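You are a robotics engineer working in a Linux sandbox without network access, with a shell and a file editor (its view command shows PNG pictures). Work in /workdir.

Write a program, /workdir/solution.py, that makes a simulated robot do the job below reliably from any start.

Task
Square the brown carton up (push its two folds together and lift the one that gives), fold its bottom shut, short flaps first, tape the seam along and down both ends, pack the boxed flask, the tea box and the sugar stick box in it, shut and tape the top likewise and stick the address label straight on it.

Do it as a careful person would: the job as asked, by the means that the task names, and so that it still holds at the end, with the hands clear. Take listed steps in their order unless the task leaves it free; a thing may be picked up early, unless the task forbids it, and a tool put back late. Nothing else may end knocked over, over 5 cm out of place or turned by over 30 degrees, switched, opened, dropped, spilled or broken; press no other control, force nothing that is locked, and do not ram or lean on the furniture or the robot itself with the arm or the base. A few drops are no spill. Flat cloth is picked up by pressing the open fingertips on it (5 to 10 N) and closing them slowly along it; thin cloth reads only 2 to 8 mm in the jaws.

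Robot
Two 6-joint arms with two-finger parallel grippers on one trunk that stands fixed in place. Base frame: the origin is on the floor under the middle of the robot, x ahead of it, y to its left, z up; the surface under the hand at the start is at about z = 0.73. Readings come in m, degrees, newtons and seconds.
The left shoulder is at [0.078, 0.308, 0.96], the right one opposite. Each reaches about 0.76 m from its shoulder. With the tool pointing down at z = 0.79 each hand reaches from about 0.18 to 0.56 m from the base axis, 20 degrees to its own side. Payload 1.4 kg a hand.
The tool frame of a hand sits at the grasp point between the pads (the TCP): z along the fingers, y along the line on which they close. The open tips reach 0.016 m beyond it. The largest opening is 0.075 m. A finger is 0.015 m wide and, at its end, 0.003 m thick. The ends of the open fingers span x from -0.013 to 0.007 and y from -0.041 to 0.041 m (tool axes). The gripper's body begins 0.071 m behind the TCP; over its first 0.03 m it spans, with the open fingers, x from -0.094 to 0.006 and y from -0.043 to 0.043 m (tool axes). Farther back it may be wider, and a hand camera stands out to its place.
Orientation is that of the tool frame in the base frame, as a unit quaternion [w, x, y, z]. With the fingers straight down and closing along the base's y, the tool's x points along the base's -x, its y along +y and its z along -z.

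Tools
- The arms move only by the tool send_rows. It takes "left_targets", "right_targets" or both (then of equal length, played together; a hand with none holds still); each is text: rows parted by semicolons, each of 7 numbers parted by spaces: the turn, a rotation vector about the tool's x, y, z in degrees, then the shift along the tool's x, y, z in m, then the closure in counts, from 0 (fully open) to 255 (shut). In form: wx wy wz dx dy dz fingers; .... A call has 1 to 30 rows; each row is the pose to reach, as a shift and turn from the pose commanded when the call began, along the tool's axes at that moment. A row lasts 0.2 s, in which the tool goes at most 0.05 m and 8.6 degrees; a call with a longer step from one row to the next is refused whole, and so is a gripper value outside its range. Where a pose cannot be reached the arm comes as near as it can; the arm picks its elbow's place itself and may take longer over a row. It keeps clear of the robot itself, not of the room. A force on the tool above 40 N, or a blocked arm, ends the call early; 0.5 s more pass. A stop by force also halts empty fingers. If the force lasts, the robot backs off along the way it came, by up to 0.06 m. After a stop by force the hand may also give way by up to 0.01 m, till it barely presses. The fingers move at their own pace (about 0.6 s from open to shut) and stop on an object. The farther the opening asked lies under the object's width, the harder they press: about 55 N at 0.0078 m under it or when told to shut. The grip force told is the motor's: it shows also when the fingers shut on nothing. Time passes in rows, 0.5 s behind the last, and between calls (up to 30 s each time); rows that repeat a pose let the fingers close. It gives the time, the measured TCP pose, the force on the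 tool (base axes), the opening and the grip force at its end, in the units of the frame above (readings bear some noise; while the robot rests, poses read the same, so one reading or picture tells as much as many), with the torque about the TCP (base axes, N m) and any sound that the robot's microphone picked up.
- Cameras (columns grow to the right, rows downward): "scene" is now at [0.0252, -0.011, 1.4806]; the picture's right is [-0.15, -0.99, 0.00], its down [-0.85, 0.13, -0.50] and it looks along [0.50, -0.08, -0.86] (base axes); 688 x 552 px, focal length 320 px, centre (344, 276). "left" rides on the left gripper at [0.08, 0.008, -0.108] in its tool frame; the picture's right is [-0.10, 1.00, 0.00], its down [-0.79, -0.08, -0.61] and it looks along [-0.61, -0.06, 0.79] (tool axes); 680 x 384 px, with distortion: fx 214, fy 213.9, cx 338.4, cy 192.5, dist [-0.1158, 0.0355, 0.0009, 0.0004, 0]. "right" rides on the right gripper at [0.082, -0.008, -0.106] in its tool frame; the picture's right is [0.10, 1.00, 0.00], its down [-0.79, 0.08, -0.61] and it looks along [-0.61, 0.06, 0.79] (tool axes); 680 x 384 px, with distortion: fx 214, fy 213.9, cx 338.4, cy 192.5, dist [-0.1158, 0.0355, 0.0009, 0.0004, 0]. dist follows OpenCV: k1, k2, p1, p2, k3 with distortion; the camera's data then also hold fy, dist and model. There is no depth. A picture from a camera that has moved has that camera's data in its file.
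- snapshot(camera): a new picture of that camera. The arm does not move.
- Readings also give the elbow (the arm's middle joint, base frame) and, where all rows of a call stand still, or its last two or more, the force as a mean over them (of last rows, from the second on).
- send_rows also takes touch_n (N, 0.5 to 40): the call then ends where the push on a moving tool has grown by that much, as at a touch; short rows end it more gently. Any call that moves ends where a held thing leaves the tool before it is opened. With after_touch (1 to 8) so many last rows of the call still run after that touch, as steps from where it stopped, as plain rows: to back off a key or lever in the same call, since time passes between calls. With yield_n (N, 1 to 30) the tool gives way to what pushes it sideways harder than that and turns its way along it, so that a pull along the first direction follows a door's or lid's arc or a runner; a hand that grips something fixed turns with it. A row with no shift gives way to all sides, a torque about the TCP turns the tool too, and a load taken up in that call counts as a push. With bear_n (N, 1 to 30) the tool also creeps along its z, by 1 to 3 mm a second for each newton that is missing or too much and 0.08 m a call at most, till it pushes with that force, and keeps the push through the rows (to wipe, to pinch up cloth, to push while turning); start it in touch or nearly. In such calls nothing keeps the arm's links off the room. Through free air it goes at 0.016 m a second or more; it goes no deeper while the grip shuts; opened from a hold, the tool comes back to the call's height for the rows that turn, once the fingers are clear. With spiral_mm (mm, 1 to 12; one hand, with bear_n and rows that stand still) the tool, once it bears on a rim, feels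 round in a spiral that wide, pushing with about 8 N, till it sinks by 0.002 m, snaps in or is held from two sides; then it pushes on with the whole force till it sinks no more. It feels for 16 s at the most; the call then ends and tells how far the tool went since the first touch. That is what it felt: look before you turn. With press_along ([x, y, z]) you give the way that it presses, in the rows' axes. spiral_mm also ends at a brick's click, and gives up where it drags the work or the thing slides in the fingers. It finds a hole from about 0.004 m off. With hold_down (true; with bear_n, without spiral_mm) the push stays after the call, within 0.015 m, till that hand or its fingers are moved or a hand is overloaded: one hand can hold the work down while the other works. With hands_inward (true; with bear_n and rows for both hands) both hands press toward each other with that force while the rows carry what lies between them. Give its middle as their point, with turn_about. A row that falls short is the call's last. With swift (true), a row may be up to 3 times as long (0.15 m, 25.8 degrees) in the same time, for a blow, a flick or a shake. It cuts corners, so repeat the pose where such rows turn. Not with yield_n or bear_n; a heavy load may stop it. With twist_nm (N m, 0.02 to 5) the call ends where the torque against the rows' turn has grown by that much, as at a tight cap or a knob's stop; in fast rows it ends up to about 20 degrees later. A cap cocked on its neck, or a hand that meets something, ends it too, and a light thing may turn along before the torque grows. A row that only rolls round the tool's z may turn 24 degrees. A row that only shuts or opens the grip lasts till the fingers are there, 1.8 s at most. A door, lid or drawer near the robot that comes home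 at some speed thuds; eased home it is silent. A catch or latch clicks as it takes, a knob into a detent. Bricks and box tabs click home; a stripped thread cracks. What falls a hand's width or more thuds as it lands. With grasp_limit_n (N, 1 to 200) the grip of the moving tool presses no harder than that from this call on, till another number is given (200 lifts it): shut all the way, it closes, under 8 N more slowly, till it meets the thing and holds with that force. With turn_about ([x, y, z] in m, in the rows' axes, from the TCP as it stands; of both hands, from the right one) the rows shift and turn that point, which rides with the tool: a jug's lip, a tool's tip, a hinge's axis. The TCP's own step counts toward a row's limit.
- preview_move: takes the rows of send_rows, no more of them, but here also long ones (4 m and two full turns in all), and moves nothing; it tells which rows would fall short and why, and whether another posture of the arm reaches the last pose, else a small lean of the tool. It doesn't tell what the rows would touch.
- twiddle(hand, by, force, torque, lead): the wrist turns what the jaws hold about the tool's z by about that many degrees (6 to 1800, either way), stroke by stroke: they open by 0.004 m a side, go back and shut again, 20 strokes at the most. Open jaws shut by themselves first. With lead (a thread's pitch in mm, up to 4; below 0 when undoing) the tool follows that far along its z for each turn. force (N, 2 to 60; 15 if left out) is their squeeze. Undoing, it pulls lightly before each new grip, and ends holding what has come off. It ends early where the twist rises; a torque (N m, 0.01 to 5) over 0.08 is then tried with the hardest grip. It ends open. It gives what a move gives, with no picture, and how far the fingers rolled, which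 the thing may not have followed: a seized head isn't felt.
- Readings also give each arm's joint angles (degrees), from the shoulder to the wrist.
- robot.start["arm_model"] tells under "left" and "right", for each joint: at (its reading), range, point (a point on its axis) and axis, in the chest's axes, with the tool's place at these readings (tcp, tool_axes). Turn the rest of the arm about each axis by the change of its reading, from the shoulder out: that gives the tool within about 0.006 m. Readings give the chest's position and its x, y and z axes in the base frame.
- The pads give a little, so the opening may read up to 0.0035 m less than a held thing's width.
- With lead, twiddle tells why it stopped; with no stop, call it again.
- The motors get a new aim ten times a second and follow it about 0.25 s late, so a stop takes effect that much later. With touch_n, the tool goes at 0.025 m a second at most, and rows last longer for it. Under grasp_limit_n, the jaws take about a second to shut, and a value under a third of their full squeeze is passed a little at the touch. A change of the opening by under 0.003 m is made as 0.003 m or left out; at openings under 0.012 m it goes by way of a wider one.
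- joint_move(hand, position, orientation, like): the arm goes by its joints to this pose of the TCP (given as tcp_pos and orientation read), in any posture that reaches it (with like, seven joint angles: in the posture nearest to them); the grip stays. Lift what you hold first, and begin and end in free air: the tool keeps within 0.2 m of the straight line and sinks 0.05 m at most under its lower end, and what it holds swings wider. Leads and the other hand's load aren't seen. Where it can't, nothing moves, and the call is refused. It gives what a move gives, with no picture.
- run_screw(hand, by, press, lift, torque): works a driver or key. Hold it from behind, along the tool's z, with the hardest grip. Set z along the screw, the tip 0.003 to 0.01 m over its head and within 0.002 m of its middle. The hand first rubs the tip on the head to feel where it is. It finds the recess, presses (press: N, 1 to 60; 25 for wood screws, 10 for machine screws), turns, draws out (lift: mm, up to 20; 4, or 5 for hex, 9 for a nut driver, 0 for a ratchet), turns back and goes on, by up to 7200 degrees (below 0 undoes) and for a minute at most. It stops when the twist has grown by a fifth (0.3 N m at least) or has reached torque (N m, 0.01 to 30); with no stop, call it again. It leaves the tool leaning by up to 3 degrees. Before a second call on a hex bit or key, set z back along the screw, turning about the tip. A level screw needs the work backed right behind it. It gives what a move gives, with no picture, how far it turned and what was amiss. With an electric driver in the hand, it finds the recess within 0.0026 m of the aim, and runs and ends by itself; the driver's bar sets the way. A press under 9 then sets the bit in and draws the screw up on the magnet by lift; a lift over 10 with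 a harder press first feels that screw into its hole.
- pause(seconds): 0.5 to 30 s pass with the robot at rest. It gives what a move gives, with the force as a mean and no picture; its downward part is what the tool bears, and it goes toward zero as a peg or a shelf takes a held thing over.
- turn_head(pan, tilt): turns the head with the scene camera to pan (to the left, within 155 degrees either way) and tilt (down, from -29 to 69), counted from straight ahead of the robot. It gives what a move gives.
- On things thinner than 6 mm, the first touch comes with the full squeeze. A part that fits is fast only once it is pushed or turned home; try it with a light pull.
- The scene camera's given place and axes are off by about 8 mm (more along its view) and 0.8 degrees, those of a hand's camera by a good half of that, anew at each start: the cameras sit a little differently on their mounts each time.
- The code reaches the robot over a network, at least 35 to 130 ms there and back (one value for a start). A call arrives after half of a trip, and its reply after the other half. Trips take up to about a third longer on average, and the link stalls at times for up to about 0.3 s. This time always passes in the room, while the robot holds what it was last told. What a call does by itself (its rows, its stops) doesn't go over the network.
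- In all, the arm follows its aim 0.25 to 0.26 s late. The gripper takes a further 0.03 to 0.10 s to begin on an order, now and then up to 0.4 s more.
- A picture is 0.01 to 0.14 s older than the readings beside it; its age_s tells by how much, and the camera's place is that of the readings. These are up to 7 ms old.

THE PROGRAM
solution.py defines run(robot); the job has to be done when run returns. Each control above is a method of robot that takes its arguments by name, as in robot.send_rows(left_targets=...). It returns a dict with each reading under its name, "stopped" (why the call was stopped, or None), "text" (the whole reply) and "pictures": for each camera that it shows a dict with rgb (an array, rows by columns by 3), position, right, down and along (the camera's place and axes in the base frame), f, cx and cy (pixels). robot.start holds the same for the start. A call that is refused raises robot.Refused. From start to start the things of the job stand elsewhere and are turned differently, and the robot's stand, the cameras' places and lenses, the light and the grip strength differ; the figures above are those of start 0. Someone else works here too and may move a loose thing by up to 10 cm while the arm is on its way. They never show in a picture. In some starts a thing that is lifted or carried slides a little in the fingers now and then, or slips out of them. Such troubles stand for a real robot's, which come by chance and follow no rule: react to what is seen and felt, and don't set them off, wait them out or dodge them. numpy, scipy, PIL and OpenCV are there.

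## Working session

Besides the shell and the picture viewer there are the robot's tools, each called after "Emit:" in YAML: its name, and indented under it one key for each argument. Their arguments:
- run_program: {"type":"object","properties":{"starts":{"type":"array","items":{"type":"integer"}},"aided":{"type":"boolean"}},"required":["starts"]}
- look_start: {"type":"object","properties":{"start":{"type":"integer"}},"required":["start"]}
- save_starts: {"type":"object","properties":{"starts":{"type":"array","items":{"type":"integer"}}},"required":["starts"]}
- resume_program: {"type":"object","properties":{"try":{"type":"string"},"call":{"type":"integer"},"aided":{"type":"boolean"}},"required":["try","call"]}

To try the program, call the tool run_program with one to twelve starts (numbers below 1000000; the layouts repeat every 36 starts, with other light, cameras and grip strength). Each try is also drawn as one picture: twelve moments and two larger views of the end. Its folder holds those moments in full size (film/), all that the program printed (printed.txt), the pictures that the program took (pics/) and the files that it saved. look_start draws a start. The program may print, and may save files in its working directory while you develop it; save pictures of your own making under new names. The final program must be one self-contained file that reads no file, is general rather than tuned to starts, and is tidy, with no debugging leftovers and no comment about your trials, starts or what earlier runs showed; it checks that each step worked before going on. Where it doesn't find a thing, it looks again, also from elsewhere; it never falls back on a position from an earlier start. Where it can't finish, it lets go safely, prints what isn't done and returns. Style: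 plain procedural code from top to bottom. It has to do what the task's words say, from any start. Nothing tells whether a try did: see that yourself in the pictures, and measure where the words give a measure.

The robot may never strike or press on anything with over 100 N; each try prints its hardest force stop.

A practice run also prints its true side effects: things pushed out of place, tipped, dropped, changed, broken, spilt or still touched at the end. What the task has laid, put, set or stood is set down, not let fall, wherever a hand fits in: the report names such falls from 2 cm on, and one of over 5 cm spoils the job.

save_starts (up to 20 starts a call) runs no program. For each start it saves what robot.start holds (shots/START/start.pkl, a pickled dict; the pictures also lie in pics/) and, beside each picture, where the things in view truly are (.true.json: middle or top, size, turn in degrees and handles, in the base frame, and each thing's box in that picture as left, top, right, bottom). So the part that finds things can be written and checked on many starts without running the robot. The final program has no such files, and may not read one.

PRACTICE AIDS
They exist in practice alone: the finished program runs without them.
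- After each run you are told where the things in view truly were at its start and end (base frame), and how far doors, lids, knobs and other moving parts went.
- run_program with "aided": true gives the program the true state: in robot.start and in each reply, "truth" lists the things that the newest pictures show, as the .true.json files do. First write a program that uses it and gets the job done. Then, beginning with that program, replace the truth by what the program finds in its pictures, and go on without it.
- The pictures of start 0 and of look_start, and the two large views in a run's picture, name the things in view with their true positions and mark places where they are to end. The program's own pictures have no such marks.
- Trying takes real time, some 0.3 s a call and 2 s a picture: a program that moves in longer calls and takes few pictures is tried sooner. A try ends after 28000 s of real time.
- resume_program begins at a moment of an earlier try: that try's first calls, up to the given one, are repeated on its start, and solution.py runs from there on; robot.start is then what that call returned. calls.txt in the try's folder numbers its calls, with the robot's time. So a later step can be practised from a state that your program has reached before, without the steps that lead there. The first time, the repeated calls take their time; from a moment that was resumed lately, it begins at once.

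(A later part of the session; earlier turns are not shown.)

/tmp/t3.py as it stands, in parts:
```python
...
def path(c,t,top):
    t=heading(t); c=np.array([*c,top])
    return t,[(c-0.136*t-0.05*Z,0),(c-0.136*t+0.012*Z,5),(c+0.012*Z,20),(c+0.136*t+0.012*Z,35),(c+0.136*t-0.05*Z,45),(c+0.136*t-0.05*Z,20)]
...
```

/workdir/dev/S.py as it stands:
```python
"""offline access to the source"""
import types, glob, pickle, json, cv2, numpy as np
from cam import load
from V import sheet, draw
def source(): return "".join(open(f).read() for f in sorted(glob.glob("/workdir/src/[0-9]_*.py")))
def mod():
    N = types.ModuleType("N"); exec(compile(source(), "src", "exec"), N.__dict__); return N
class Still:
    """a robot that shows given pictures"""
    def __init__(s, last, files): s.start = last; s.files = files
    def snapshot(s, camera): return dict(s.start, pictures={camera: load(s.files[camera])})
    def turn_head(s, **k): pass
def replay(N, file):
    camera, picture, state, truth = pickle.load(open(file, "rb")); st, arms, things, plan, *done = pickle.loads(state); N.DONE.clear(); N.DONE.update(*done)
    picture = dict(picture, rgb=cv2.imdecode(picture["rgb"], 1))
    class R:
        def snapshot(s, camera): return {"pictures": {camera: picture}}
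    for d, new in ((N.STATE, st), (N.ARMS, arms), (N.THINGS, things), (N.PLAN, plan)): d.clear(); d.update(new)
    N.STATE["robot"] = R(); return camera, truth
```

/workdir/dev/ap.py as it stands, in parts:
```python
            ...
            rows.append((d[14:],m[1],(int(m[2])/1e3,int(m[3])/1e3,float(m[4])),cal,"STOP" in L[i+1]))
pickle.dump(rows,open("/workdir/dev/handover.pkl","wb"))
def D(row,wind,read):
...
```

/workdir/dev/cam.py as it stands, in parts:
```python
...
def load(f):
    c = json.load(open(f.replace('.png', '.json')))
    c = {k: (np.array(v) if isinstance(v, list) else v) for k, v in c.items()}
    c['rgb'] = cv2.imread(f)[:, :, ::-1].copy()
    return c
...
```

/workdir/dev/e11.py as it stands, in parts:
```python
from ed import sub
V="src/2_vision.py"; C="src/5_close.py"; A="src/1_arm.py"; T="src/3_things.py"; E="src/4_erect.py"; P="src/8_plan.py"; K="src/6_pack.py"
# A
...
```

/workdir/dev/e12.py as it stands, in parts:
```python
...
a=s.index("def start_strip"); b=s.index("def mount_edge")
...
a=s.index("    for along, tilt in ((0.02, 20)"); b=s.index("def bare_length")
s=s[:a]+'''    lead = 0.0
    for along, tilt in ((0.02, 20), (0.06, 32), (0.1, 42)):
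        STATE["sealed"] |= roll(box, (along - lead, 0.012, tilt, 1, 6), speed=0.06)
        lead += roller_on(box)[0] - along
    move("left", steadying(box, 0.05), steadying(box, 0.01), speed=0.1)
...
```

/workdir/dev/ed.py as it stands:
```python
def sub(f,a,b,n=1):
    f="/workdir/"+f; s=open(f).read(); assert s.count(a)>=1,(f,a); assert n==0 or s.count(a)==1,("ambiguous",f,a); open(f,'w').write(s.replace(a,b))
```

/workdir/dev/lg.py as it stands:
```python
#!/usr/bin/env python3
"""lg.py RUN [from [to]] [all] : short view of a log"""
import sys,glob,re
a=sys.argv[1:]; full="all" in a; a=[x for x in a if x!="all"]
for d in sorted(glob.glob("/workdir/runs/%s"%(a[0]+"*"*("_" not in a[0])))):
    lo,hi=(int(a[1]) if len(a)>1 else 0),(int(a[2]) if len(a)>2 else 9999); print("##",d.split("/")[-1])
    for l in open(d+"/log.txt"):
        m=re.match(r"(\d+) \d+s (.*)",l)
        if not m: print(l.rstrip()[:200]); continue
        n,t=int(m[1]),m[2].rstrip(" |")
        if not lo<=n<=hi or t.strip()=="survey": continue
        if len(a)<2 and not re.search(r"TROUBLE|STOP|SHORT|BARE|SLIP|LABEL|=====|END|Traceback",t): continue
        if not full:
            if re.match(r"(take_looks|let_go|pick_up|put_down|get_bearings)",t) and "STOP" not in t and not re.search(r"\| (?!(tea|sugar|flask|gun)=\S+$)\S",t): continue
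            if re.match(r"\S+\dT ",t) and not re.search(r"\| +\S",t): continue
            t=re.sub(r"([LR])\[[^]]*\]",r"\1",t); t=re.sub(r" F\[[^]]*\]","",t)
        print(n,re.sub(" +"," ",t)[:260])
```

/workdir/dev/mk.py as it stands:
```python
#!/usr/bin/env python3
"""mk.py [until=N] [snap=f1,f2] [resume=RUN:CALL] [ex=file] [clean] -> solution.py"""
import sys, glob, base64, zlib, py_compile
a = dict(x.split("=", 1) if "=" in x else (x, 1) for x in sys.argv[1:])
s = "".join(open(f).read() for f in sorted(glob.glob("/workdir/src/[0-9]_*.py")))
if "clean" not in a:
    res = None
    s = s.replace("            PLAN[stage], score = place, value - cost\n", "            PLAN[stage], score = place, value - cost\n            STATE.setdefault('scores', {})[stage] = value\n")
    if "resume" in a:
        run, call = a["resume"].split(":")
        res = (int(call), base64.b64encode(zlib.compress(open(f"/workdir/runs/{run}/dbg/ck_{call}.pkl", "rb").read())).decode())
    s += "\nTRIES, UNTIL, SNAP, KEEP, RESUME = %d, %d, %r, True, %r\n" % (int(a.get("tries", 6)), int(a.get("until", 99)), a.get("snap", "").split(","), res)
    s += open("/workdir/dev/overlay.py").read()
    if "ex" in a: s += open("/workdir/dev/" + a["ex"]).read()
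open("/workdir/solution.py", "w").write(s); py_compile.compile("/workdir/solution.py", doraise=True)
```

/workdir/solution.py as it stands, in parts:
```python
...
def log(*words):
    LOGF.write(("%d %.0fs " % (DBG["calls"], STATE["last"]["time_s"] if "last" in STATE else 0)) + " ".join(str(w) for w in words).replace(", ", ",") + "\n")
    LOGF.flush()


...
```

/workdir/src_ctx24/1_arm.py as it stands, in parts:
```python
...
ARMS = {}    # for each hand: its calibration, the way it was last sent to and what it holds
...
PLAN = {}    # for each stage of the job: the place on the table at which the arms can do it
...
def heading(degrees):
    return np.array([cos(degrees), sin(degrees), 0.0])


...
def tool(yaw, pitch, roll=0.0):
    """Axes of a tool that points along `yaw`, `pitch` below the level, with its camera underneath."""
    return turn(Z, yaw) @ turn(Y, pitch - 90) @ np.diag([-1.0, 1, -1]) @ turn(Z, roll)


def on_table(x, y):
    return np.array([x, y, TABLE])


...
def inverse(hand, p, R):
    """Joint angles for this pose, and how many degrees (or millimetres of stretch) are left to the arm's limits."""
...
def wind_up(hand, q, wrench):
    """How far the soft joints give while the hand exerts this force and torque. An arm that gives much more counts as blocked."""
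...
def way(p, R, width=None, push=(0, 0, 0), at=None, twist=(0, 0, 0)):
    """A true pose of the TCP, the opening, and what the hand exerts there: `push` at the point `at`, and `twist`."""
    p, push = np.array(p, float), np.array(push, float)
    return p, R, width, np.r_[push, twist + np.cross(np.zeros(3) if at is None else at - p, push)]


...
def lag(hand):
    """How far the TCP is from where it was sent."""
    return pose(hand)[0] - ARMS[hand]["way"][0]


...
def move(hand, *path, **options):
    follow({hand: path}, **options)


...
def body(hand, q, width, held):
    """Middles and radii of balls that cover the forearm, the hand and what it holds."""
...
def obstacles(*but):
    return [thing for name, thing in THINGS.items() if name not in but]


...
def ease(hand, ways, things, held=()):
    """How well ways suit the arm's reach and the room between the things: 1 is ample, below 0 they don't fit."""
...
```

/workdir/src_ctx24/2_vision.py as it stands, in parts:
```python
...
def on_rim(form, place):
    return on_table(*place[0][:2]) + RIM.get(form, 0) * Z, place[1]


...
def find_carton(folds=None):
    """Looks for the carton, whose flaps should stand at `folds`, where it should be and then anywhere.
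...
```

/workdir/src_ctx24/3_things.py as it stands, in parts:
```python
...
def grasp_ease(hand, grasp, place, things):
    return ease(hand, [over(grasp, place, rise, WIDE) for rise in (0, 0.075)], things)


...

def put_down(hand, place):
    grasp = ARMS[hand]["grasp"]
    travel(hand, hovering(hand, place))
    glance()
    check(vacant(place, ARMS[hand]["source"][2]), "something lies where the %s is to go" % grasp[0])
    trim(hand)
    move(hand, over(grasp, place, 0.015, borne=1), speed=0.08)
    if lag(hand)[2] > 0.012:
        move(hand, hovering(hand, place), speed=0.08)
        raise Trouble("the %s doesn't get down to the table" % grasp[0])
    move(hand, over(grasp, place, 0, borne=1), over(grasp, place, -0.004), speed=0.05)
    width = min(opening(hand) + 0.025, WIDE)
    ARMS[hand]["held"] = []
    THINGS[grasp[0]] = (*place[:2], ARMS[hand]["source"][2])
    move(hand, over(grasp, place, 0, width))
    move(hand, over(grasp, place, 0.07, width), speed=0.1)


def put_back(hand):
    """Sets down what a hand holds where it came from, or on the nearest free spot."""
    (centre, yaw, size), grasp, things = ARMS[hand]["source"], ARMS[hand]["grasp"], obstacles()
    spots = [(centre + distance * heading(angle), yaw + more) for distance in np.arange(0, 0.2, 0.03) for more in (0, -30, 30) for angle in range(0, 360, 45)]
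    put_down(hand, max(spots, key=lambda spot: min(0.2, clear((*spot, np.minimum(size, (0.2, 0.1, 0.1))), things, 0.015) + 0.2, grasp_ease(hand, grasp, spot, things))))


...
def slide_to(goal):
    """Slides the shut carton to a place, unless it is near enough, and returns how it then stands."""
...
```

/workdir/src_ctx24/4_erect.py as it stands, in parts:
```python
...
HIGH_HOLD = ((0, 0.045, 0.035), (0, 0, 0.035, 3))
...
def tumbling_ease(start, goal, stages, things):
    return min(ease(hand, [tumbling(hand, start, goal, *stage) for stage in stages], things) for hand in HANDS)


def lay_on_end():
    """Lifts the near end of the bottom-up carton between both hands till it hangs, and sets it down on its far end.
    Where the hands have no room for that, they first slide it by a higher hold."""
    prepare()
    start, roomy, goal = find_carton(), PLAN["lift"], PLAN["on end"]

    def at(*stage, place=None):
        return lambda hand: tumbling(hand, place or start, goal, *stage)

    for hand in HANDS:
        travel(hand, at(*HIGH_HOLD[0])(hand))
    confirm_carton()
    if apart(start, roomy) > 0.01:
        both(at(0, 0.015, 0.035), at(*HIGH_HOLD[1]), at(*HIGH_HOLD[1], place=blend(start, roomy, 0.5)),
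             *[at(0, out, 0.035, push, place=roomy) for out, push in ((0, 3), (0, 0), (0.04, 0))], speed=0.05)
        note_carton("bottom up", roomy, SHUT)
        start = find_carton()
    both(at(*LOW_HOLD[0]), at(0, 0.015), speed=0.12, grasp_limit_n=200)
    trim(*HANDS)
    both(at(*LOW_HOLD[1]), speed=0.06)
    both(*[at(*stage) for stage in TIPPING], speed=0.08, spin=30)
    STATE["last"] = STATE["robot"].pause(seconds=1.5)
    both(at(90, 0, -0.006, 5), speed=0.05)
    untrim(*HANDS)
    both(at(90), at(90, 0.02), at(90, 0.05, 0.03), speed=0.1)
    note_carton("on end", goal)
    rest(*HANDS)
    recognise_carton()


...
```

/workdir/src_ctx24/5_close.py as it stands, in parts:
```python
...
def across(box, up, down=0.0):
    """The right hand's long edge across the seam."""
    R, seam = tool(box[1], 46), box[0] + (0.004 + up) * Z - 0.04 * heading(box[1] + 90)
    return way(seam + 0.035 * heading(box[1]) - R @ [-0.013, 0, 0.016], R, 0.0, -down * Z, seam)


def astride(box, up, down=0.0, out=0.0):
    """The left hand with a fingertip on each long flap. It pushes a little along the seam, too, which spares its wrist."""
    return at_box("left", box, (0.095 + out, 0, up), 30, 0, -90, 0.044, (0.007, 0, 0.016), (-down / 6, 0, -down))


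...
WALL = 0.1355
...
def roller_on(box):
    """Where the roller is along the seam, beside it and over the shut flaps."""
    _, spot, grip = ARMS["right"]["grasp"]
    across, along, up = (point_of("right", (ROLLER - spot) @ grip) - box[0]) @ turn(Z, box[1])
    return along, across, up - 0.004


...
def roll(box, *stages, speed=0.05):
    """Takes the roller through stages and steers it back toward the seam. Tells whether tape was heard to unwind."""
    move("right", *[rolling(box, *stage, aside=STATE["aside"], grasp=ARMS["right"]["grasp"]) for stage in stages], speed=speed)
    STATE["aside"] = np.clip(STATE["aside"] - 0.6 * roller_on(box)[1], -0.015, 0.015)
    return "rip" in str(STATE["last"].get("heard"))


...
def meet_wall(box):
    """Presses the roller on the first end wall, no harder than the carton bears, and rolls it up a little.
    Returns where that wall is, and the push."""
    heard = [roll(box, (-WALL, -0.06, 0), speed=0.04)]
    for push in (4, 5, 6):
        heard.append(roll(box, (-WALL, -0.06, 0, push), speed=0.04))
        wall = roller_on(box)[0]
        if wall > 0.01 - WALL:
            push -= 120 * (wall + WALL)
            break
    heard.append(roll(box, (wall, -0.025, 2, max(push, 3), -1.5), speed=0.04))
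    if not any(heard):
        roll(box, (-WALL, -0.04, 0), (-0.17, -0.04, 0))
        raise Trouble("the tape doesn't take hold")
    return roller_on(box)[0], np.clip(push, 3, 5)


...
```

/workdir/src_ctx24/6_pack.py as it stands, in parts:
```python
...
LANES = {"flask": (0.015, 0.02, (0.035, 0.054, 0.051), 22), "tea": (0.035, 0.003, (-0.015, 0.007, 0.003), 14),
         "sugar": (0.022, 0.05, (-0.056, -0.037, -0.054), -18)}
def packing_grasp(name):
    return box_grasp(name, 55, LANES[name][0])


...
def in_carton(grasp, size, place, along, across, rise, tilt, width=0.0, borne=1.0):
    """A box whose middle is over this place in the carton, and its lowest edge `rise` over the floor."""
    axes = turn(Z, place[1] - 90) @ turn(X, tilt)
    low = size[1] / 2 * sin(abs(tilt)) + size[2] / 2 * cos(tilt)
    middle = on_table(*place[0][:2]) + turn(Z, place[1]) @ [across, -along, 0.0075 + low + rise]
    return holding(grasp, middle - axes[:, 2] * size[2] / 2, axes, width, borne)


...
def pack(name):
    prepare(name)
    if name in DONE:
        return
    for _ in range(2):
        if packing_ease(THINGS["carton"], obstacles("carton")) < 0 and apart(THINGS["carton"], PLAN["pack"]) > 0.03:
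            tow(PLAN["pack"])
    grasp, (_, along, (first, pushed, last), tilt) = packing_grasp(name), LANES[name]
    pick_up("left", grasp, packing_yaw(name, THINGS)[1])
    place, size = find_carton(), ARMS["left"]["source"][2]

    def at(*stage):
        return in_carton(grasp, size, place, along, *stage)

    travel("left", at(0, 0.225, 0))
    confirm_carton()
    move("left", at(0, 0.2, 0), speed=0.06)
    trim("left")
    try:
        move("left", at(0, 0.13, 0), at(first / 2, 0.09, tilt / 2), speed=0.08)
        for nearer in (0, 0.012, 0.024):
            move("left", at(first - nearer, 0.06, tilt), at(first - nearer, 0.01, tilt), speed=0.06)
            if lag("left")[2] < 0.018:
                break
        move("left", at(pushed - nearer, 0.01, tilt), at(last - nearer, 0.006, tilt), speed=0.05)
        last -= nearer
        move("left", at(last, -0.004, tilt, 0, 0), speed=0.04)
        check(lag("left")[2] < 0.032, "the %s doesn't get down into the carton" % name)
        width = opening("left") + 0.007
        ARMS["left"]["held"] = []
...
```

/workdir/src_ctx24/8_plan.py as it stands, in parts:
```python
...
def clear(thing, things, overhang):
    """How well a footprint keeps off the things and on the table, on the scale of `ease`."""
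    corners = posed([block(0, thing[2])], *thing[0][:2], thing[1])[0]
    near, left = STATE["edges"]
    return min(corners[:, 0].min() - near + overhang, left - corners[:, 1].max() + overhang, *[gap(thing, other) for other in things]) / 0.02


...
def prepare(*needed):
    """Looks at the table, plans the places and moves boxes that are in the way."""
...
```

View /workdir/v/b187.png

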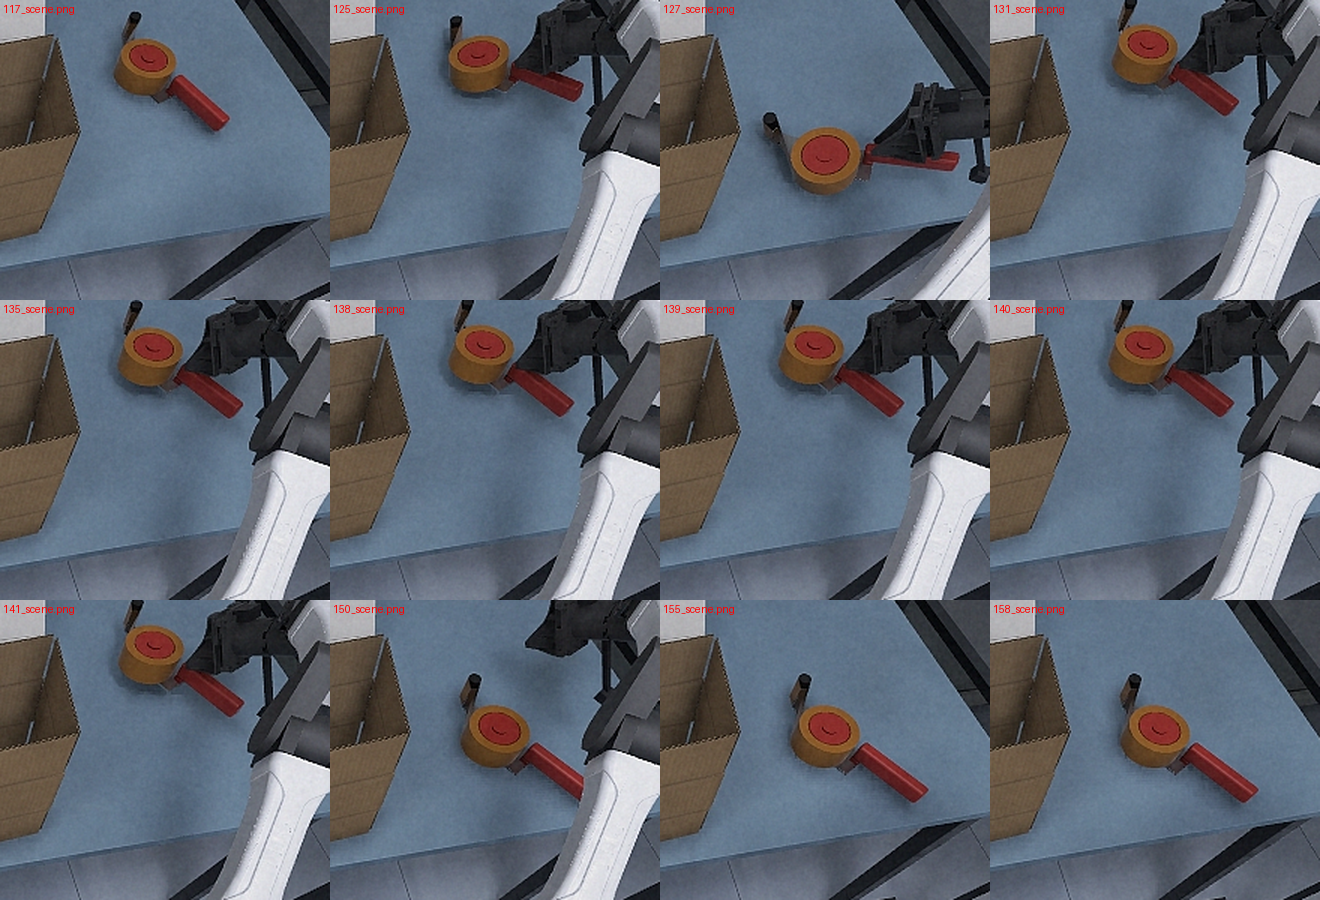

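```bash
cd /workdir && cat > dev/pk.py <<'E'
import glob,re,sys
for d in sorted(glob.glob("/workdir/runs/"+(sys.argv[1] if len(sys.argv)>1 else "1[23][0-9]")+"_start*")):
    try: L=open(d+"/log.txt").read().split("\n")
    except OSError: continue
    src=open(d+"/solution.py").read().split("\n")
    out={}; name=None
    for l in L:
        m=re.search(r"===== \d+ pack the (\w+)",l)
        if m: name=m[1]; z=None
        if name:
            t=re.search(name+r"=\[-?\d+,-?\d+,(\d+)",l)
            m=re.search(r"pack:(\d+) \|L\S+ e\[(-?\d+),(-?\d+),(-?\d+)\]",l)
            if m:
                line=src[int(m[1])-1]
                if "first - nearer" in line: out.setdefault(name,[]).append(m[4])
                if "last, -0.004" in line: out[name].append("f"+m[4]+"@"+str((t and t[1]) or z))
            if t: z=t[1]
    if out: print(d[14:].ljust(13),*[("%s %s"%(n[0]," ".join(v))).ljust(26) for n,v in out.items()])
E
python3 dev/pk.py
```

```text
120_start38   f 8 f3@772                 t 9 f5@764                 s 11 f17@772              
120_start72   f 5 f6@772                 t 7 f5@764                 s 22 14 f16@775           
120_start73   f 7 f4@772                 t 10 f3@764                s 21 13 f16@773           
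120_start75   f 6 f3@772                 t 13 f3@765                s 8 f12@771               
120_start76   f 2 f5@772                 t 10 f3@765                s 11 f15@767              
120_start77   f 9 f5@772                 t 6 f5@764                 s 11 f16@774              
120_start78   f 8 f5@772                 t 7 f5@765                 s 10 f17@773              
120_start84   f 4 f1@772                 t 8 f3@764                 s 9 f17@775               
120_start88   f 7 f5@772                 t 7 f5@764                 s 10 f18@769              
120_start93   f 8 f6@772                 t 14 f5@764                s 12 f19@772              
120_start95   f 7 f3@772                
120_start97   f 8 f5@773                 t 8 f4@764                 s 10 f14@770              
121_start95   t 12 f4@764                s 12 f19@775              
122_start100  f 7 f6@772                 t 10 f4@764                s 13 f19@777              
122_start106  f 4 f3@772                 t 4 f3@764                 s 7 f13@767               
122_start107  f 22 12 f3@773             t 7 f3@764                 s 9 f15@766               
122_start83   f 7 f5@773                 t 8 f8@764                 s 15 f20@772              
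122_start85   f 9 f6@773                 t 13 f6@765                s 12 f20@781              
122_start89   f 30 24 25 f36@800 3 f2@772 t 2 f3@764                 s 7 f13@769               
122_start92   f 9 f6@772                 t 11 f11@766               s 24 15 f19@776           
122_start94   f 7 f4@772                 t 9 f4@764                 s 15 f24@783              
122_start96   f 8 f6@772                 t 12 f6@764                s 16 f23@780              
122_start98   f 2 f3@772                 t 5 f5@763                 s 10 f15@765              
122_start99   f 8 f0@772                 t 9 f5@764                 s 11 f19@780              
127_start121  f 7 f5@772                 t 8 f6@764                 s 6 f16@771               
127_start123  f 9 f5@772                 t 12 f5@764                s 12 f15@774              
127_start126  f 5 f4@772                 t 7 f2@764                 s 12 f11@766              
127_start131  f -1 f7@773                t 12 f7@768                s 8 f12@765               
127_start132  f 10 f6@773                t 8 f6@766                 s 6 f13@766               
127_start133  f 7 f3@772                 t 9 f3@764                 s 8 f11@764               
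127_start134  f 8 f4@772                 t 7 f5@764                 s 14 f16@775              
127_start135  f 4 f4@774                 t 5 f2@764                 s 27 7 f14@775            
127_start136  f 4 f2@772                 t 5 f3@764                 s 2 f10@767               
127_start137  f 4 f4@772                 t 7 f5@764                 s 4 f10@765               
127_start138  f 4 f4@772                 t 6 f4@764                 s 7 f12@766               
127_start139  f 4 f3@772                 t 9 f4@764                 s 1 f8@765                
134_start140  f 6 f4@773                 t 14 f7@768                s 13 f19@768              
134_start146  f 7 f2@772                 t 14 f6@764                s 9 f14@767               
134_start150  f 7 f7@772                 t 11 f4@767                s 9 f15@769               
134_start153  f 9 f8@772                 t 6 f6@764                 s 28 7 f16@776            
134_start154  f 4 f5@772                 t 5 f6@767                 s 7 f12@766               
134_start157  f 7 f7@773                 t 12 f9@764                s 10 f17@769              
135_start146  f 1 f4@772                 t 13 f5@765                s 9 f8@764                
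135_start150  f 8 f8@772                 t 11 f6@764                s 29 7 f14@777            
139_start186  f 4 f5@772                 t 7 f5@767                 s 29 8 f16@775            
139_start187  f 7 f2@772                 t 12 f5@764                s 10 f15@770              
139_start189  f 3 f3@772                 t 3 f6@764                 s 28 8 f14@774            
```

```bash
cd /workdir && cat > dev/fw.py <<'E'
import glob,re,sys
for d in sorted(glob.glob("/workdir/runs/"+(sys.argv[1] if len(sys.argv)>1 else "1[23][0-9]")+"_start*")):
    try: L=open(d+"/log.txt").read().split("\n")
    except OSError: continue
    cur=None
    for l in L:
        if " SLIP " in l:
            if cur: print(d[14:].ljust(13),form,cur)
            cur=""; nb=0
        m=re.search(r"===== \d+ shut and tape the (\w+)",l)
        if m: form=m[1][0]
        if cur is not None:
            m=re.search(r"(meet_wall|mount_edge):\d+ .* ro\[(-?\d+),(-?\d+),(-?\d+)\](.*)",l)
            if m: cur+=" %s%s%s%s"%(m[2] if m[1]=="meet_wall" else "m"+m[2],"/"+m[4] if abs(int(m[4])+58)>9 else "","*"*("rip" in m[5]),"c"*bool(re.search(r" (C|in)=",m[5])))
            m=re.search(r"BARE (\d+)",l)
            if m:
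                cur+=" B"+m[1]; nb+=1
                if nb==2: print(d[14:].ljust(13),form,cur); cur=None
E
python3 dev/fw.py | cut -c1-150
```

```text
120_start38   b  -141 -137 -136* -135 -132/-23* m-77/6* m-60/4* B2 B0
120_start38   t  -143 -139* -138 -137 -138/-22* m-69/1* m-54/0* B0 B0
120_start72   b  -139 -136* -135 -133 -135/-23* m-64/0* m-51/-1* B0 B0
120_start72   t  -141 -137* -136 -135 -136/-19* m-57/0* m-43/-1* B0 B0
120_start73   b  -139 -134* -133 -131 -131/-27* m-84/4* m-66/2* B0 B0
120_start73   t  -139 -135* -134 -133 -133/-23* m-59/1* m-43/-1* B0 B0
120_start75   b  -139 -135* -133 -132 -132/-22* m-63/5* m-51/4* B0 B0
120_start75   t  -140 -136* -135 -134 -134/-19* m-61/0* m-46/-1* B0 B0
120_start76   b  -140 -135* -134 -131 -132/-21* m-62/7* m-49/6* B0 B0
120_start76   t  -141 -136* -135 -134 -134/-20* m-61/3* m-46/2* B0 B0
120_start77   b  -141 -136* -135 -134 -134/-15* m-59/3* m-42/2* B46 B0
120_start77   b  -138 -134* -133 -131 -131/-21* m-69/6* m-53/5* B0 B0
120_start77   t  -141 -137* -135 -134 -135/-21* m-58/1* m-47/0* B0 B2
120_start78   b  -141 -137* -136 -134 -125/-19*c m-122/3* m-119/11* m-44/14 m-23/3* B0 B2
120_start78   t  -143 -139* -138 -137 -137/-19* m-57/1* m-41/1* B0 B2
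120_start84   b  -141 -137* -135 -134 -135/-21* m-69/7* m-53/5* B0 B0
120_start84   t  -140 -134* -133 -131 -131/-18* m-56/5* m-41/4* B0 B0
120_start88   b  -136 -131 -130 -127 -128/-20* m-69/9* m-53/7* B0 B0
120_start88   t  -135 -131* -130 -129 -129/-23* m-70/5* m-55/3* B0 B0
120_start93   b  -140 -136* -135 -134 -132/-23* m-68/6* m-55/4* B0 B0
120_start93   t  -142 -137* -136 -135 -135/-19* m-59/2* m-45/2* B0 B0
120_start95   b  -139 -134 -133 -132 -132/-20* m-81/7* m-63/6* B0 B0
120_start97   b  -137 -133* -131 -130 -131/-22* m-68/5* m-54/3* B0 B0
120_start97   t  -140 -134* -133 -132 -132/-17* m-59/2* m-45/2* B0 B0
122_start100  b  -139 -135 -134 -132 -125/-22*c m-124/1* m-122/4 m-94/15* m-76/4*c B0 B0
122_start100  t  -141 -137* -135 -133 -133/-19* m-55/5* m-36/3* B0 B0
122_start106  b  -138 -134 -133 -131 -132/-27* m-127/3* m-52/6* m-38/4* B0 B0
122_start106  t  -138 -133* -131 -129 -129/-21* m-62/4* m-46/2* B0 B0
122_start107  b  -138 -134* -133 -131 -132/-23* m-68/5* m-57/4* B0 B0
122_start107  t  -140 -135* -134 -132 -133/-20* m-63/4* m-51/3* B0 B0
122_start83   b  -134 -129 -128 -126 -126/-22* m-89/9* m-70/7* B0 B0
122_start83   t  -137 -131* -130 -129 -129/-17* m-67/6* m-54/5* B0 B0
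122_start85   b  -138 -134* -132 -130 -130/-26* m-62/2* m-41/1* B0 B0
122_start85   t  -141 -136* -135 -134 -134/-20* m-65/2* m-49/1* B0 B0
122_start89   b  -141 -137 -136 -135 -135/-19* m-69/6* m-57/6* B0 B0
122_start89   t  -141 -136* -135 -134 -134/-19* m-65/5* m-52/4* B0 B2
122_start92   b  -144 -138* -137 -136 -137/-20* m-75/5 m-61/3* B0 B0
122_start92   t  -143 -139* -137 -136 -137/-22* m-67/3* m-52/2* B0 B2
122_start94   b  -142 -137* -136 -134 -134/-22* m-68/3 m-52/3* B0 B0
122_start94   t  -147 -142* -140 -138 -140/-19* m-61/0* m-48/0* B0 B0
122_start96   b  -138 -134* -133 -132 -131/-24* m-68/5* m-54/3* B0 B0
122_start96   t  -138 -134* -132 -130 -131/-16* m-52/3* m-32/0* B0 B0
122_start98   b  -137 -133* -132 -131 -131/-20* m-63/5* m-51/2* B0 B0
122_start98   t  -143 -138* -137 -135 -136/-17* m-62/0* m-41/-2* B0 B0
122_start99   b  -140 -136* -135 -133 -134/-24* m-74/6* m-58/4* B0 B0
122_start99   t  -143 -139* -138 -137 -138/-15* m-58/1* m-41/1* B0 B0
127_start121  b  -141 -137 -136 -134* -135/-18* m-78/10* m-61/9* B0 B0
127_start121  t  -143* -138* -136 -135 -135/-20* m-47/1* m-31/2* B0 B0
127_start123  b  -143 -139* -138 -136 -137/-22* m-65/5* m-52/5* B0 B0
127_start123  t  -144 -140* -139 -137 -138/-22* m-66/2* m-54/3* B0 B2
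127_start126  b  -142 -138* -137 -136 -137/-21* m-73/5* m-58/3* B0 B0
127_start126  t  -145 -140* -139 -137 -139/-18* m-63/-2* m-49/-2* B0 B2
127_start131  b  -137 -129 -128 -127 -126/-22* m-68/8* m-55/6* B0 B0
127_start131  t  -137 -133* -132 -131 -131/-17* m-63/3* m-47/2* B0 B0
127_start132  b  -142 -137* -135 -134 -135/-19* m-57/4* m-41/2* B0 B0
127_start132  t  -146 -140* -139 -138 -139/-18* m-63/1* m-47/0* B0 B0
127_start133  b  -138 -133* -132 -130 -131/-19* m-68/7* m-51/5* B0 B0
127_start133  t  -138 -134* -133 -132 -132/-20* m-64/5* m-50/3* B0 B0
127_start134  b  -138 -133 -132* -131 -131/-21* m-56/6* m-44/4* B0 B0
127_start134  t  -141 -137* -136 -135 -136/-23* m-72/2* m-60/1* B0 B0
127_start135  b  -143 -138* -137 -136 -137/-17* m-72/8* m-58/7* B0 B0
127_start135  t  -144 -140* -139 -137 -138/-21* m-58/2* m-42/0* B0 B0
127_start136  b  -141 -136* -135 -134 -133/-14* m-70/10* m-56/7 B0 B0
127_start136  t  -142 -137* -136 -134 -134/-18* m-63/9* m-50/6* B0 B0
127_start137  b  -139 -134* -133 -132 -133/-23* m-72/4* m-55/3* B0 B0
127_start137  t  -138 -134* -133 -131 -131/-18* m-59/1* m-42/0* B0 B2
127_start138  b  -137 -133* -131 -131 -131/-24* m-65/2* m-47/1* B0 B0
127_start138  t  -140 -135* -134 -132 -133/-18* m-62/1* m-46/0* B0 B2
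127_start139  b  -136 -131* -129 -128 -128/-19* m-66/5* m-51/4* B0 B0
127_start139  t  -135 -131* -130 -127 -128/-20* m-63/3* m-49/1* B0 B0
134_start140  b  -142 -137* -136 -134 -136/-23* m-66/3* m-51/1* B0 B0
134_start146  b  -139 -134* -134 -132 -125/-19*c m-124/1* m-123/5 m-64/12*c m-48/4* B0 B0
134_start150  b  -141 -137 -136 -135 -135/-21* m-77/8* m-60/6* B28 B0
134_start150  b  -140 -135 -133 -132 -129/-23* m-105/8* m-83/6 B0 B0
134_start153  b  -141 -136* -135 -134 -134/-23* m-57/3* m-38/3 B0 B0
134_start154  b  -136 -132 -131 -129 -129/-20* m-72/8* m-53/5* B0 B0
134_start157  b  -137 -133 -131 -129 -129/-20* m-56/8* m-44/6* B0 B0
135_start146  b  -139 -134 -133 -131 -126/-20*c m-124/4* m-120/10* m-57/11c m-42/6* B0 B0
135_start150  b  -142 -137 -136 -135 -134/-17* m-91/8* m-75/7* B0 B0
139_start185  b  -137 -126 -125 -125/-20* m-118/7 m-78/10 m-63/8* B0 B30
139_start185  b  -136 -125 -126/-17 -170/-38
139_start185  b  -137 -126 -125 -125/-21* m-103/9 m-82/6* B0 B18
139_start185  b  -140 -128* -126 -125 -120/-13*c m-65/12*c m-47/5* B0 B0
139_start186  b  -142 -138* -136 -135 -136/-22* m-69/6* m-54/4* B0 B0
139_start186  t  -142 -137* -136 -134 -136/-16* m-56/2* m-40/0* B0 B0
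139_start187  b  -141 -137 -136 -134 -135/-24* m-86/7* m-65/6* B0 B0
139_start187  t  -143 -138* -136 -136 -137/-18* m-66/4* m-53/3* B0 B2
139_start189  b  -141 -136* -135 -133 -134/-19* m-66/5 m-52/5* B0 B0
```

```bash
cd /workdir && cat dev/ed.py && cat > /tmp/e1.py <<'E'
import sys; sys.path.insert(0,"/workdir/dev")
from ed import sub
sub("/workdir/src/5_close.py", """box[0] + (0.004 + up) * Z - 0.04 * heading(box[1] + 90)""", """box[0] + (0.004 + up) * Z - 0.058 * heading(box[1] + 90)""")
sub("/workdir/src/5_close.py", '''    heard = [roll(box, (-WALL, -0.06, 0), speed=0.04)]
    for push in (4, 5, 6):
        heard.append(roll(box, (-WALL, -0.06, 0, push), speed=0.04))
        wall = roller_on(box)[0]
        if wall > 0.01 - WALL:
            push -= 120 * (wall + WALL)
            break
''', '''    heard, giving = [roll(box, (-WALL, -0.06, 0), speed=0.04)], 0.018 - WALL
    for push in (4, 5, 6):
        heard.append(roll(box, (-WALL, -0.06, 0, push), speed=0.04))
        wall = roller_on(box)[0]
        if wall > giving:
            push -= 120 * (wall + WALL)
            break
        giving = wall + 0.005
''')
sub("/workdir/src/4_erect.py", '''    Where the hands have no room for that, they first slide it by a higher hold."""
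    prepare()
    start, roomy, goal = find_carton(), PLAN["lift"], PLAN["on end"]
''', '''    Where the hands have no room for that, they first slide it by a higher hold, or by its top."""
    prepare()
    start, roomy, goal = find_carton(), PLAN["lift"], PLAN["on end"]
    if tumbling_ease(start, start, HIGH_HOLD, obstacles("carton")) < 0:
        start = slide_to(roomy)
''')
sub("/workdir/src/3_things.py", '''def put_down(hand, place):
''', '''def put_down(hand, place, leeway=0.012):
    """Sets down what a hand holds, unless that touches something more than `leeway` too early."""
''')
sub("/workdir/src/3_things.py", '''    if lag(hand)[2] > 0.012:
        move(hand, hovering''', '''    if lag(hand)[2] > leeway:
        move(hand, hovering''')
sub("/workdir/src/3_things.py", '''    """Sets down what a hand holds where it came from, or on the nearest free spot."""''',
 '''    """Sets down what a hand holds where it came from, or on the nearest free spot, even if it hangs askew in the fingers."""''')
sub("/workdir/src/3_things.py", '''    put_down(hand, max(spots, key=lambda spot: min(0.2, clear((*spot, np.minimum(size, (0.2, 0.1, 0.1))), things, 0.015) + 0.2, grasp_ease(hand, grasp, spot, things))))
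''', '''    spot = max(spots, key=lambda spot: min(0.2, clear((*spot, np.minimum(size, (0.2, 0.1, 0.1))), things, 0.015) + 0.2, grasp_ease(hand, grasp, spot, things)))
    put_down(hand, spot, 0.05)
''')
E
python3 /tmp/e1.py && cd dev && cat > ap2.py <<'E'
from S import *
N=mod(); rows=pickle.load(open("handover.pkl","rb"))
def across(box,up,down,off):
    R, seam = N.tool(box[1], 46), box[0] + (0.004 + up) * N.Z - off * N.heading(box[1] + 90)
    return N.way(seam + 0.035 * N.heading(box[1]) - R @ [-0.013, 0, 0.016], R, 0.0, -down * N.Z, seam)
def D(row,wind,off):
    _,form,(x,y,yaw),cal,_=row
    for h in N.HANDS: N.ARMS[h]={"offset":cal[h][0],"shift":cal[h][1],"trim":np.zeros(6),"held":[]}
    box=N.on_rim(form,(N.on_table(x,y),yaw)); out=[]
    for h,(p,R,w,wr) in zip(N.HANDS,(N.astride(box,0.04),across(box,0,13,off))):
        q=N.inverse(h,p,R)[0]; q=q-cal[h][0]+wind*N.wind_up(h,q,wr)
        mid,rad=N.body(h,q,w,()); out.append((mid-cal[h][1],rad))
    (a,b),(c,e)=out; d=1000*(np.linalg.norm(a[:,None]-c,axis=-1)-b[:,None]-e)
    return d.min(),d[18,5],d[7,3:6].min(),N.ease("right",[across(box,0.09,0,off),across(box,0,13,off)],[])
for off in (0.04,0.058,0.07):
  for wind in (0,1):
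    A=np.array([D(r,wind,off) for r in rows]); print(off,wind,"min",A.min(0).round(1),"med",np.median(A,0).round(1),"189",A[[r[4] for r in rows]].mean(0).round(1))
E
python3 ap2.py
```

```text
def sub(f,a,b,n=1):
    f="/workdir/"+f; s=open(f).read(); assert s.count(a)>=1,(f,a); assert n==0 or s.count(a)==1,("ambiguous",f,a); open(f,'w').write(s.replace(a,b))Traceback (most recent call last):
  File "/tmp/e1.py", line 3, in <module>
    sub("/workdir/src/5_close.py", """box[0] + (0.004 + up) * Z - 0.04 * heading(box[1] + 90)""", """box[0] + (0.004 + up) * Z - 0.058 * heading(box[1] + 90)""")
    ~~~^^^^^^^^^^^^^^^^^^^^^^^^^^^^^^^^^^^^^^^^^^^^^^^^^^^^^^^^^^^^^^^^^^^^^^^^^^^^^^^^^^^^^^^^^^^^^^^^^^^^^^^^^^^^^^^^^^^^^^^^^^^^^^^^^^^^^^^^^^^^^^^^^^^^^^^^^^
  File "/workdir/dev/ed.py", line 2, in sub
    f="/workdir/"+f; s=open(f).read(); assert s.count(a)>=1,(f,a); assert n==0 or s.count(a)==1,("ambiguous",f,a); open(f,'w').write(s.replace(a,b))
                       ~~~~^^^
FileNotFoundError: [Errno 2] No such file or directory: '/workdir//workdir/src/5_close.py'
python3.13: can't open file '/workdir/ap2.py': [Errno 2] No such file or directory
```

```bash
cd /workdir && sed -i 's#"/workdir/src/#"src/#' /tmp/e1.py && python3 /tmp/e1.py && cd dev && cat > ap2.py <<'E'
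from S import *
N=mod(); rows=pickle.load(open("handover.pkl","rb"))
def across(box,up,down,off):
    R, seam = N.tool(box[1], 46), box[0] + (0.004 + up) * N.Z - off * N.heading(box[1] + 90)
    return N.way(seam + 0.035 * N.heading(box[1]) - R @ [-0.013, 0, 0.016], R, 0.0, -down * N.Z, seam)
def D(row,wind,off):
    _,form,(x,y,yaw),cal,_=row
    for h in N.HANDS: N.ARMS[h]={"offset":cal[h][0],"shift":cal[h][1],"trim":np.zeros(6),"held":[]}
    box=N.on_rim(form,(N.on_table(x,y),yaw)); out=[]
    for h,(p,R,w,wr) in zip(N.HANDS,(N.astride(box,0.04),across(box,0,13,off))):
        q=N.inverse(h,p,R)[0]; q=q-cal[h][0]+wind*N.wind_up(h,q,wr)
        mid,rad=N.body(h,q,w,()); out.append((mid-cal[h][1],rad))
    (a,b),(c,e)=out; d=1000*(np.linalg.norm(a[:,None]-c,axis=-1)-b[:,None]-e)
    return d.min(),d[18,5],d[7,3:6].min(),N.ease("right",[across(box,0.09,0,off),across(box,0,13,off)],[])
for off in (0.04,0.058,0.07):
  for wind in (0,1):
    A=np.array([D(r,wind,off) for r in rows]); print(off,wind,"min",A.min(0).round(1),"med",np.median(A,0).round(1),"189",A[[r[4] for r in rows]].mean(0).round(1))
E
python3 ap2.py
```

```text
0.04 0 min [18.4 35.9 30.1  1. ] med [35.6 51.1 47.4  1. ] 189 [29.8 36.  33.   1. ]
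0.04 1 min [22.5 22.5 28.4  1. ] med [37.5 39.8 51.4  1. ] 189 [22.8 22.8 39.1  1. ]
0.058 0 min [36.3 48.7 37.5  1. ] med [51.9 65.  55.6  1. ] 189 [42.7 48.7 42.7  1. ]
0.058 1 min [32.2 36.6 35.4  1. ] med [48.1 54.3 59.2  1. ] 189 [35.3 36.7 44.2  1. ]
0.07 0 min [41.7 58.  41.7  1. ] med [59.  74.6 61.2  1. ] 189 [48.4 58.  48.4  1. ]
0.07 1 min [37.6 46.8 41.1  1. ] med [54.2 64.8 64.3  1. ] 189 [40.  46.8 48.4  1. ]
```

```bash
cd /workdir && sed -i 's/- 0.058 \* heading(box\[1\] + 90)/- 0.06 * heading(box[1] + 90)/' src/5_close.py && cat > dev/ex45.py <<'E'
LANES["sugar"] = (0.028, 0.05, (-0.056, -0.037, -0.054), -25)
E
ls runs/139_start189/dbg/ck_* && python3 dev/mk.py tries=2 until=9 ex=ex45.py resume=139_start189:303
```

```text
runs/139_start189/dbg/ck_0.pkl
runs/139_start189/dbg/ck_110.pkl
runs/139_start189/dbg/ck_236.pkl
runs/139_start189/dbg/ck_251.pkl
runs/139_start189/dbg/ck_263.pkl
runs/139_start189/dbg/ck_283.pkl
runs/139_start189/dbg/ck_30.pkl
runs/139_start189/dbg/ck_303.pkl
runs/139_start189/dbg/ck_324.pkl
runs/139_start189/dbg/ck_377.pkl
runs/139_start189/dbg/ck_422.pkl
runs/139_start189/dbg/ck_467.pkl
runs/139_start189/dbg/ck_98.pkl
```

Emit:
resume_program:
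  try: "139_start189"
  call: 303
  aided: true

```text
start 189: the program ran to its end; ended at 825 s after 137 calls; force stops 0; side effects: none; picture: runs/140_start189/film.png
truly, at the start (base frame, m): boxed flask middle [0.378, 0.195, 0.757], turned -90.0 degrees; brown carton inside top [0.487, -0.056, 0.818], turned -95.0 degrees; tea box middle [0.504, 0.3, 0.751], turned 173.0 degrees; sugar stick box middle [0.498, 0.122, 0.747], turned 0.0 degrees; address label middle [0.613, 0.21, 0.805], turned -90.0 degrees; brown carton front bottom flap middle [0.438, -0.051, 0.732], turned to 0.0 degrees (shut 90.0, open 0.0); brown carton left bottom flap middle [0.445, -0.016, 0.739], turned to 0.0 degrees (shut 90.0, open 0.0); brown carton back bottom flap middle [0.422, -0.22, 0.742], turned to 0.0 degrees (shut 90.0, open 0.0); brown carton left wall middle [0.535, -0.025, 0.739], turned to 2.0 degrees (shut 90.0, open 0.0); brown carton back wall middle [0.516, -0.229, 0.742], turned to 178.0 degrees (shut 90.0, open 0.0); brown carton left top flap middle [0.624, -0.033, 0.739], turned to 0.0 degrees (shut 90.0, open 0.0); brown carton back top flap middle [0.609, -0.238, 0.742], turned to 0.0 degrees (shut 90.0, open 0.0)
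truly, at the end (base frame, m): brown carton middle [0.465, -0.224, 0.782], turned 152.0 degrees; brown carton inside top [0.506, -0.148, 0.738], turned 152.0 degrees; sugar stick box middle [0.487, -0.202, 0.755], turned -31.0 degrees; address label middle [0.613, 0.21, 0.805], turned -90.0 degrees; red tape gun middle [0.434, -0.503, 0.759], turned 64.0 degrees
truly, parts that move: brown carton front bottom flap turns from 90 (shut) to 0 (open) degrees: 0 at the start, -1.5 to 90.3 on the way, 90 at the end; brown carton left bottom flap turns from 90 (shut) to 0 (open) degrees: 0 at the start, 0 to 120 on the way, 89.7 at the end; brown carton back bottom flap turns from 90 (shut) to 0 (open) degrees: 0 at the start, -7.1 to 90.3 on the way, 90 at the end; brown carton left wall turns from 90 (shut) to 0 (open) degrees: 2 at the start, 2 to 110 on the way, 87.7 at the end; brown carton back wall turns from 90 (shut) to 0 (open) degrees: 178 at the start, 70 to 178 on the way, 92.3 at the end; brown carton left top flap turns from 90 (shut) to 0 (open) degrees: 0 at the start, -6.7 to 115.1 on the way, 90 at the end; brown carton back top flap turns from 90 (shut) to 0 (open) degrees: 0 at the start, -1.6 to 90.3 on the way, 90.2 at the end; brown carton right wall turns from 90 (shut) to 0 (open) degrees: 87.7 at the start, 87.7 to 87.7 on the way, 87.7 at the end
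```

```bash
cd /workdir && python3 dev/lg.py 140_start189 0 999 all | grep -E "pack:|hold_shut|BARE|meet_wall" | cut -c1-210
```

```text
313  carton pack:2155 upright 0.84 [435,47] 46 sh1 err [0,3] -0
314 pack:2160T |L[492,-6,996] e[1,2,3] r0 F[3,-2,0] o44.3 | sugar=[474,12,981,-44,1] lw=87
316 pack:2162 |L[490,-7,964] e[-1,1,-5] r1 F[2,-2,0] o44.3 | sugar=[473,13,949,-44,1]
317 pack:2165 |L[474,-26,871] e[0,-1,8] r1 F[0,-1,0] o44.3 | sugar=[457,-9,856,-45,12]
318 pack:2167 |L[469,-52,814] e[13,-8,29] r5 F[-2,2,5] o44.2 | flask=[481,48,764,-29,0] in=[437,7,738,151,0] tea=[440,7,758,148,1] sugar=[453,-34,804,-48,24] lt=-6
319 pack:2167 |L[452,-60,808] e[4,-8,23] r3 F[-1,1,3] o44.3 | sugar=[438,-39,803,-51,27] lt=-1
320 pack:2167 |L[447,-60,805] e[8,0,20] r2 F[-1,3,4] o44.3 | sugar=[433,-39,802,-50,27]
321 pack:2170 |L[449,-62,803] e[8,-3,22] r3 F[4,0,3] o44.3
322 pack:2172 |L[450,-64,797] e[9,-4,26] r3 F[-1,3,6] o44.3 | sugar=[438,-41,799,-52,32]
323 pack:2176 |L[452,-48,814] e[0,-1,-1] r0 F[-4,2,0] o51.3 | sugar=[417,-48,755,-32,0]
324 pack:2181 |L[493,-8,996] e[1,-1,8] r2 F[-6,4,-4] o39.3
325 pack:2182T |L[202,560,1022] e[2,0,2] r0 F[1,0,0] o75.0
363  carton hold_shut:1841 upright 0.81 [494,-144] 62 sh1 err [-12,4] 0
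364 hold_shut:1842T |L e[-2,-1,2] r1 F[1,-1,1] o2.6 |R[553,-161,934] e[0,-2,2] r0 F[3,0,0] o0.0
365 hold_shut:1843 |L e[-2,-1,2] r1 F[2,-1,2] o2.6 |R[554,-160,875] e[1,-2,4] r1 F[2,0,1] o0.0
366 hold_shut:1845 |L[402,-119,861] e[-2,-1,2] r1 F[2,-1,0] o2.6 |R[547,-159,850] e[-6,-1,-7] r2 F[3,0,6] o0.0 | ft=71
367 hold_shut:1847 |L[364,-98,875] e[1,0,-4] r1 F[0,-1,-1] o13.6 |R e[-6,0,-7] r2 F[1,0,7] o0.0
368 hold_shut:1848 |R[548,-159,844] e[-5,0,3] r2 F[-2,0,15] o0.0
369  carton hold_shut:1849 upright 0.81 [494,-144] 63 sh2 err [-12,4] 1
370 hold_shut:1850 |L[409,-103,874] e[1,-4,10] r1 F[3,-4,2] o43.6 |R e[-6,0,3] r2 F[-2,-1,15] o0.0
371 hold_shut:1851 |L[408,-102,851] e[0,-3,-6] r1 F[-1,-1,16] o43.7 |R[555,-156,848] e[1,2,6] r1 F[-4,-1,4] o0.0 | ft=90
372 hold_shut:1854 |L e[0,-3,-6] r1 F[-3,0,16] o43.7 |R[555,-159,898] e[1,0,-4] r0 F[-1,1,-1] o0.0
373 hold_shut:1855T |L e[0,-3,-6] r1 F[-1,0,17] o43.7 |R[202,-560,1018] e[2,0,-2] r0 F[1,-1,0] o74.8
374  carton hold_shut:1857 upright 0.82 [501,-147] 62 sh-1 err [-5,1] 0
385 meet_wall:1944 |L e[0,-3,-6] r1 F[-2,0,17] o43.7 |R[656,-220,977] e[3,-1,4] r1 F[6,-2,-4] o21.9 ro[-141,-1,-56] | gun=[669,-232,931,113,90]
386 meet_wall:1946 |L e[0,-3,-6] r1 F[-2,-2,18] o43.6 |R[653,-217,977] e[0,1,4] r0 F[7,-4,-5] o21.9 ro[-136,1,-56] | gun=[668,-231,932,4,90] rip
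387 meet_wall:1946 |L e[0,-3,-6] r1 F[-3,0,17] o43.6 |R[653,-217,976] e[-1,1,3] r0 F[7,-3,-3] o21.9 ro[-135,1,-57]
388 meet_wall:1946 |L e[0,-3,-6] r1 F[-2,0,17] o43.6 |R[651,-216,977] e[-2,2,4] r0 F[6,-2,-5] o21.9 ro[-133,0,-56] | gun=[667,-231,932,-15,90]
389 meet_wall:1952 |L e[0,-3,-6] r1 F[-2,1,16] o43.6 |R[643,-212,1015] e[-1,2,6] r1 F[0,-2,-7] o21.9 ro[-133,2,-19] | gun=[661,-227,971,-12,91] rip
437  BARE 0
439  BARE 2
```

```bash
cd /workdir && cat > /tmp/e2.py <<'E'
import sys; sys.path.insert(0,"/workdir/dev")
from ed import sub
sub("src/6_pack.py", '''    grasp, (_, along, (first, pushed, last), tilt) = packing_grasp(name), LANES[name]
''', '''    grasp, (ahead, along, (first, pushed, last), tilt) = packing_grasp(name), LANES[name]
''')
sub("src/6_pack.py", '''    def at(*stage):
        return in_carton(grasp, size, place, along, *stage)
''', '''    def at(across, rise, *stage):
        """Till the gripper's heel is past the top of the short flap ahead, the hand keeps back from that."""
        return in_carton(grasp, size, place, min(along, 0.056 - ahead) if rise > 0.02 else along, across, rise, *stage)
''')
sub("src/6_pack.py", '''move("left", at(first - nearer, 0.06, tilt), at(first - nearer, 0.01, tilt), speed=0.06)''',
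 '''move("left", *[at(first - nearer, rise, tilt) for rise in (0.06, 0.021, 0.01)], speed=0.06)''')
E
python3 /tmp/e2.py && python3 dev/mk.py tries=2 until=8 resume=139_start189:303
```

```text
(no output)
```

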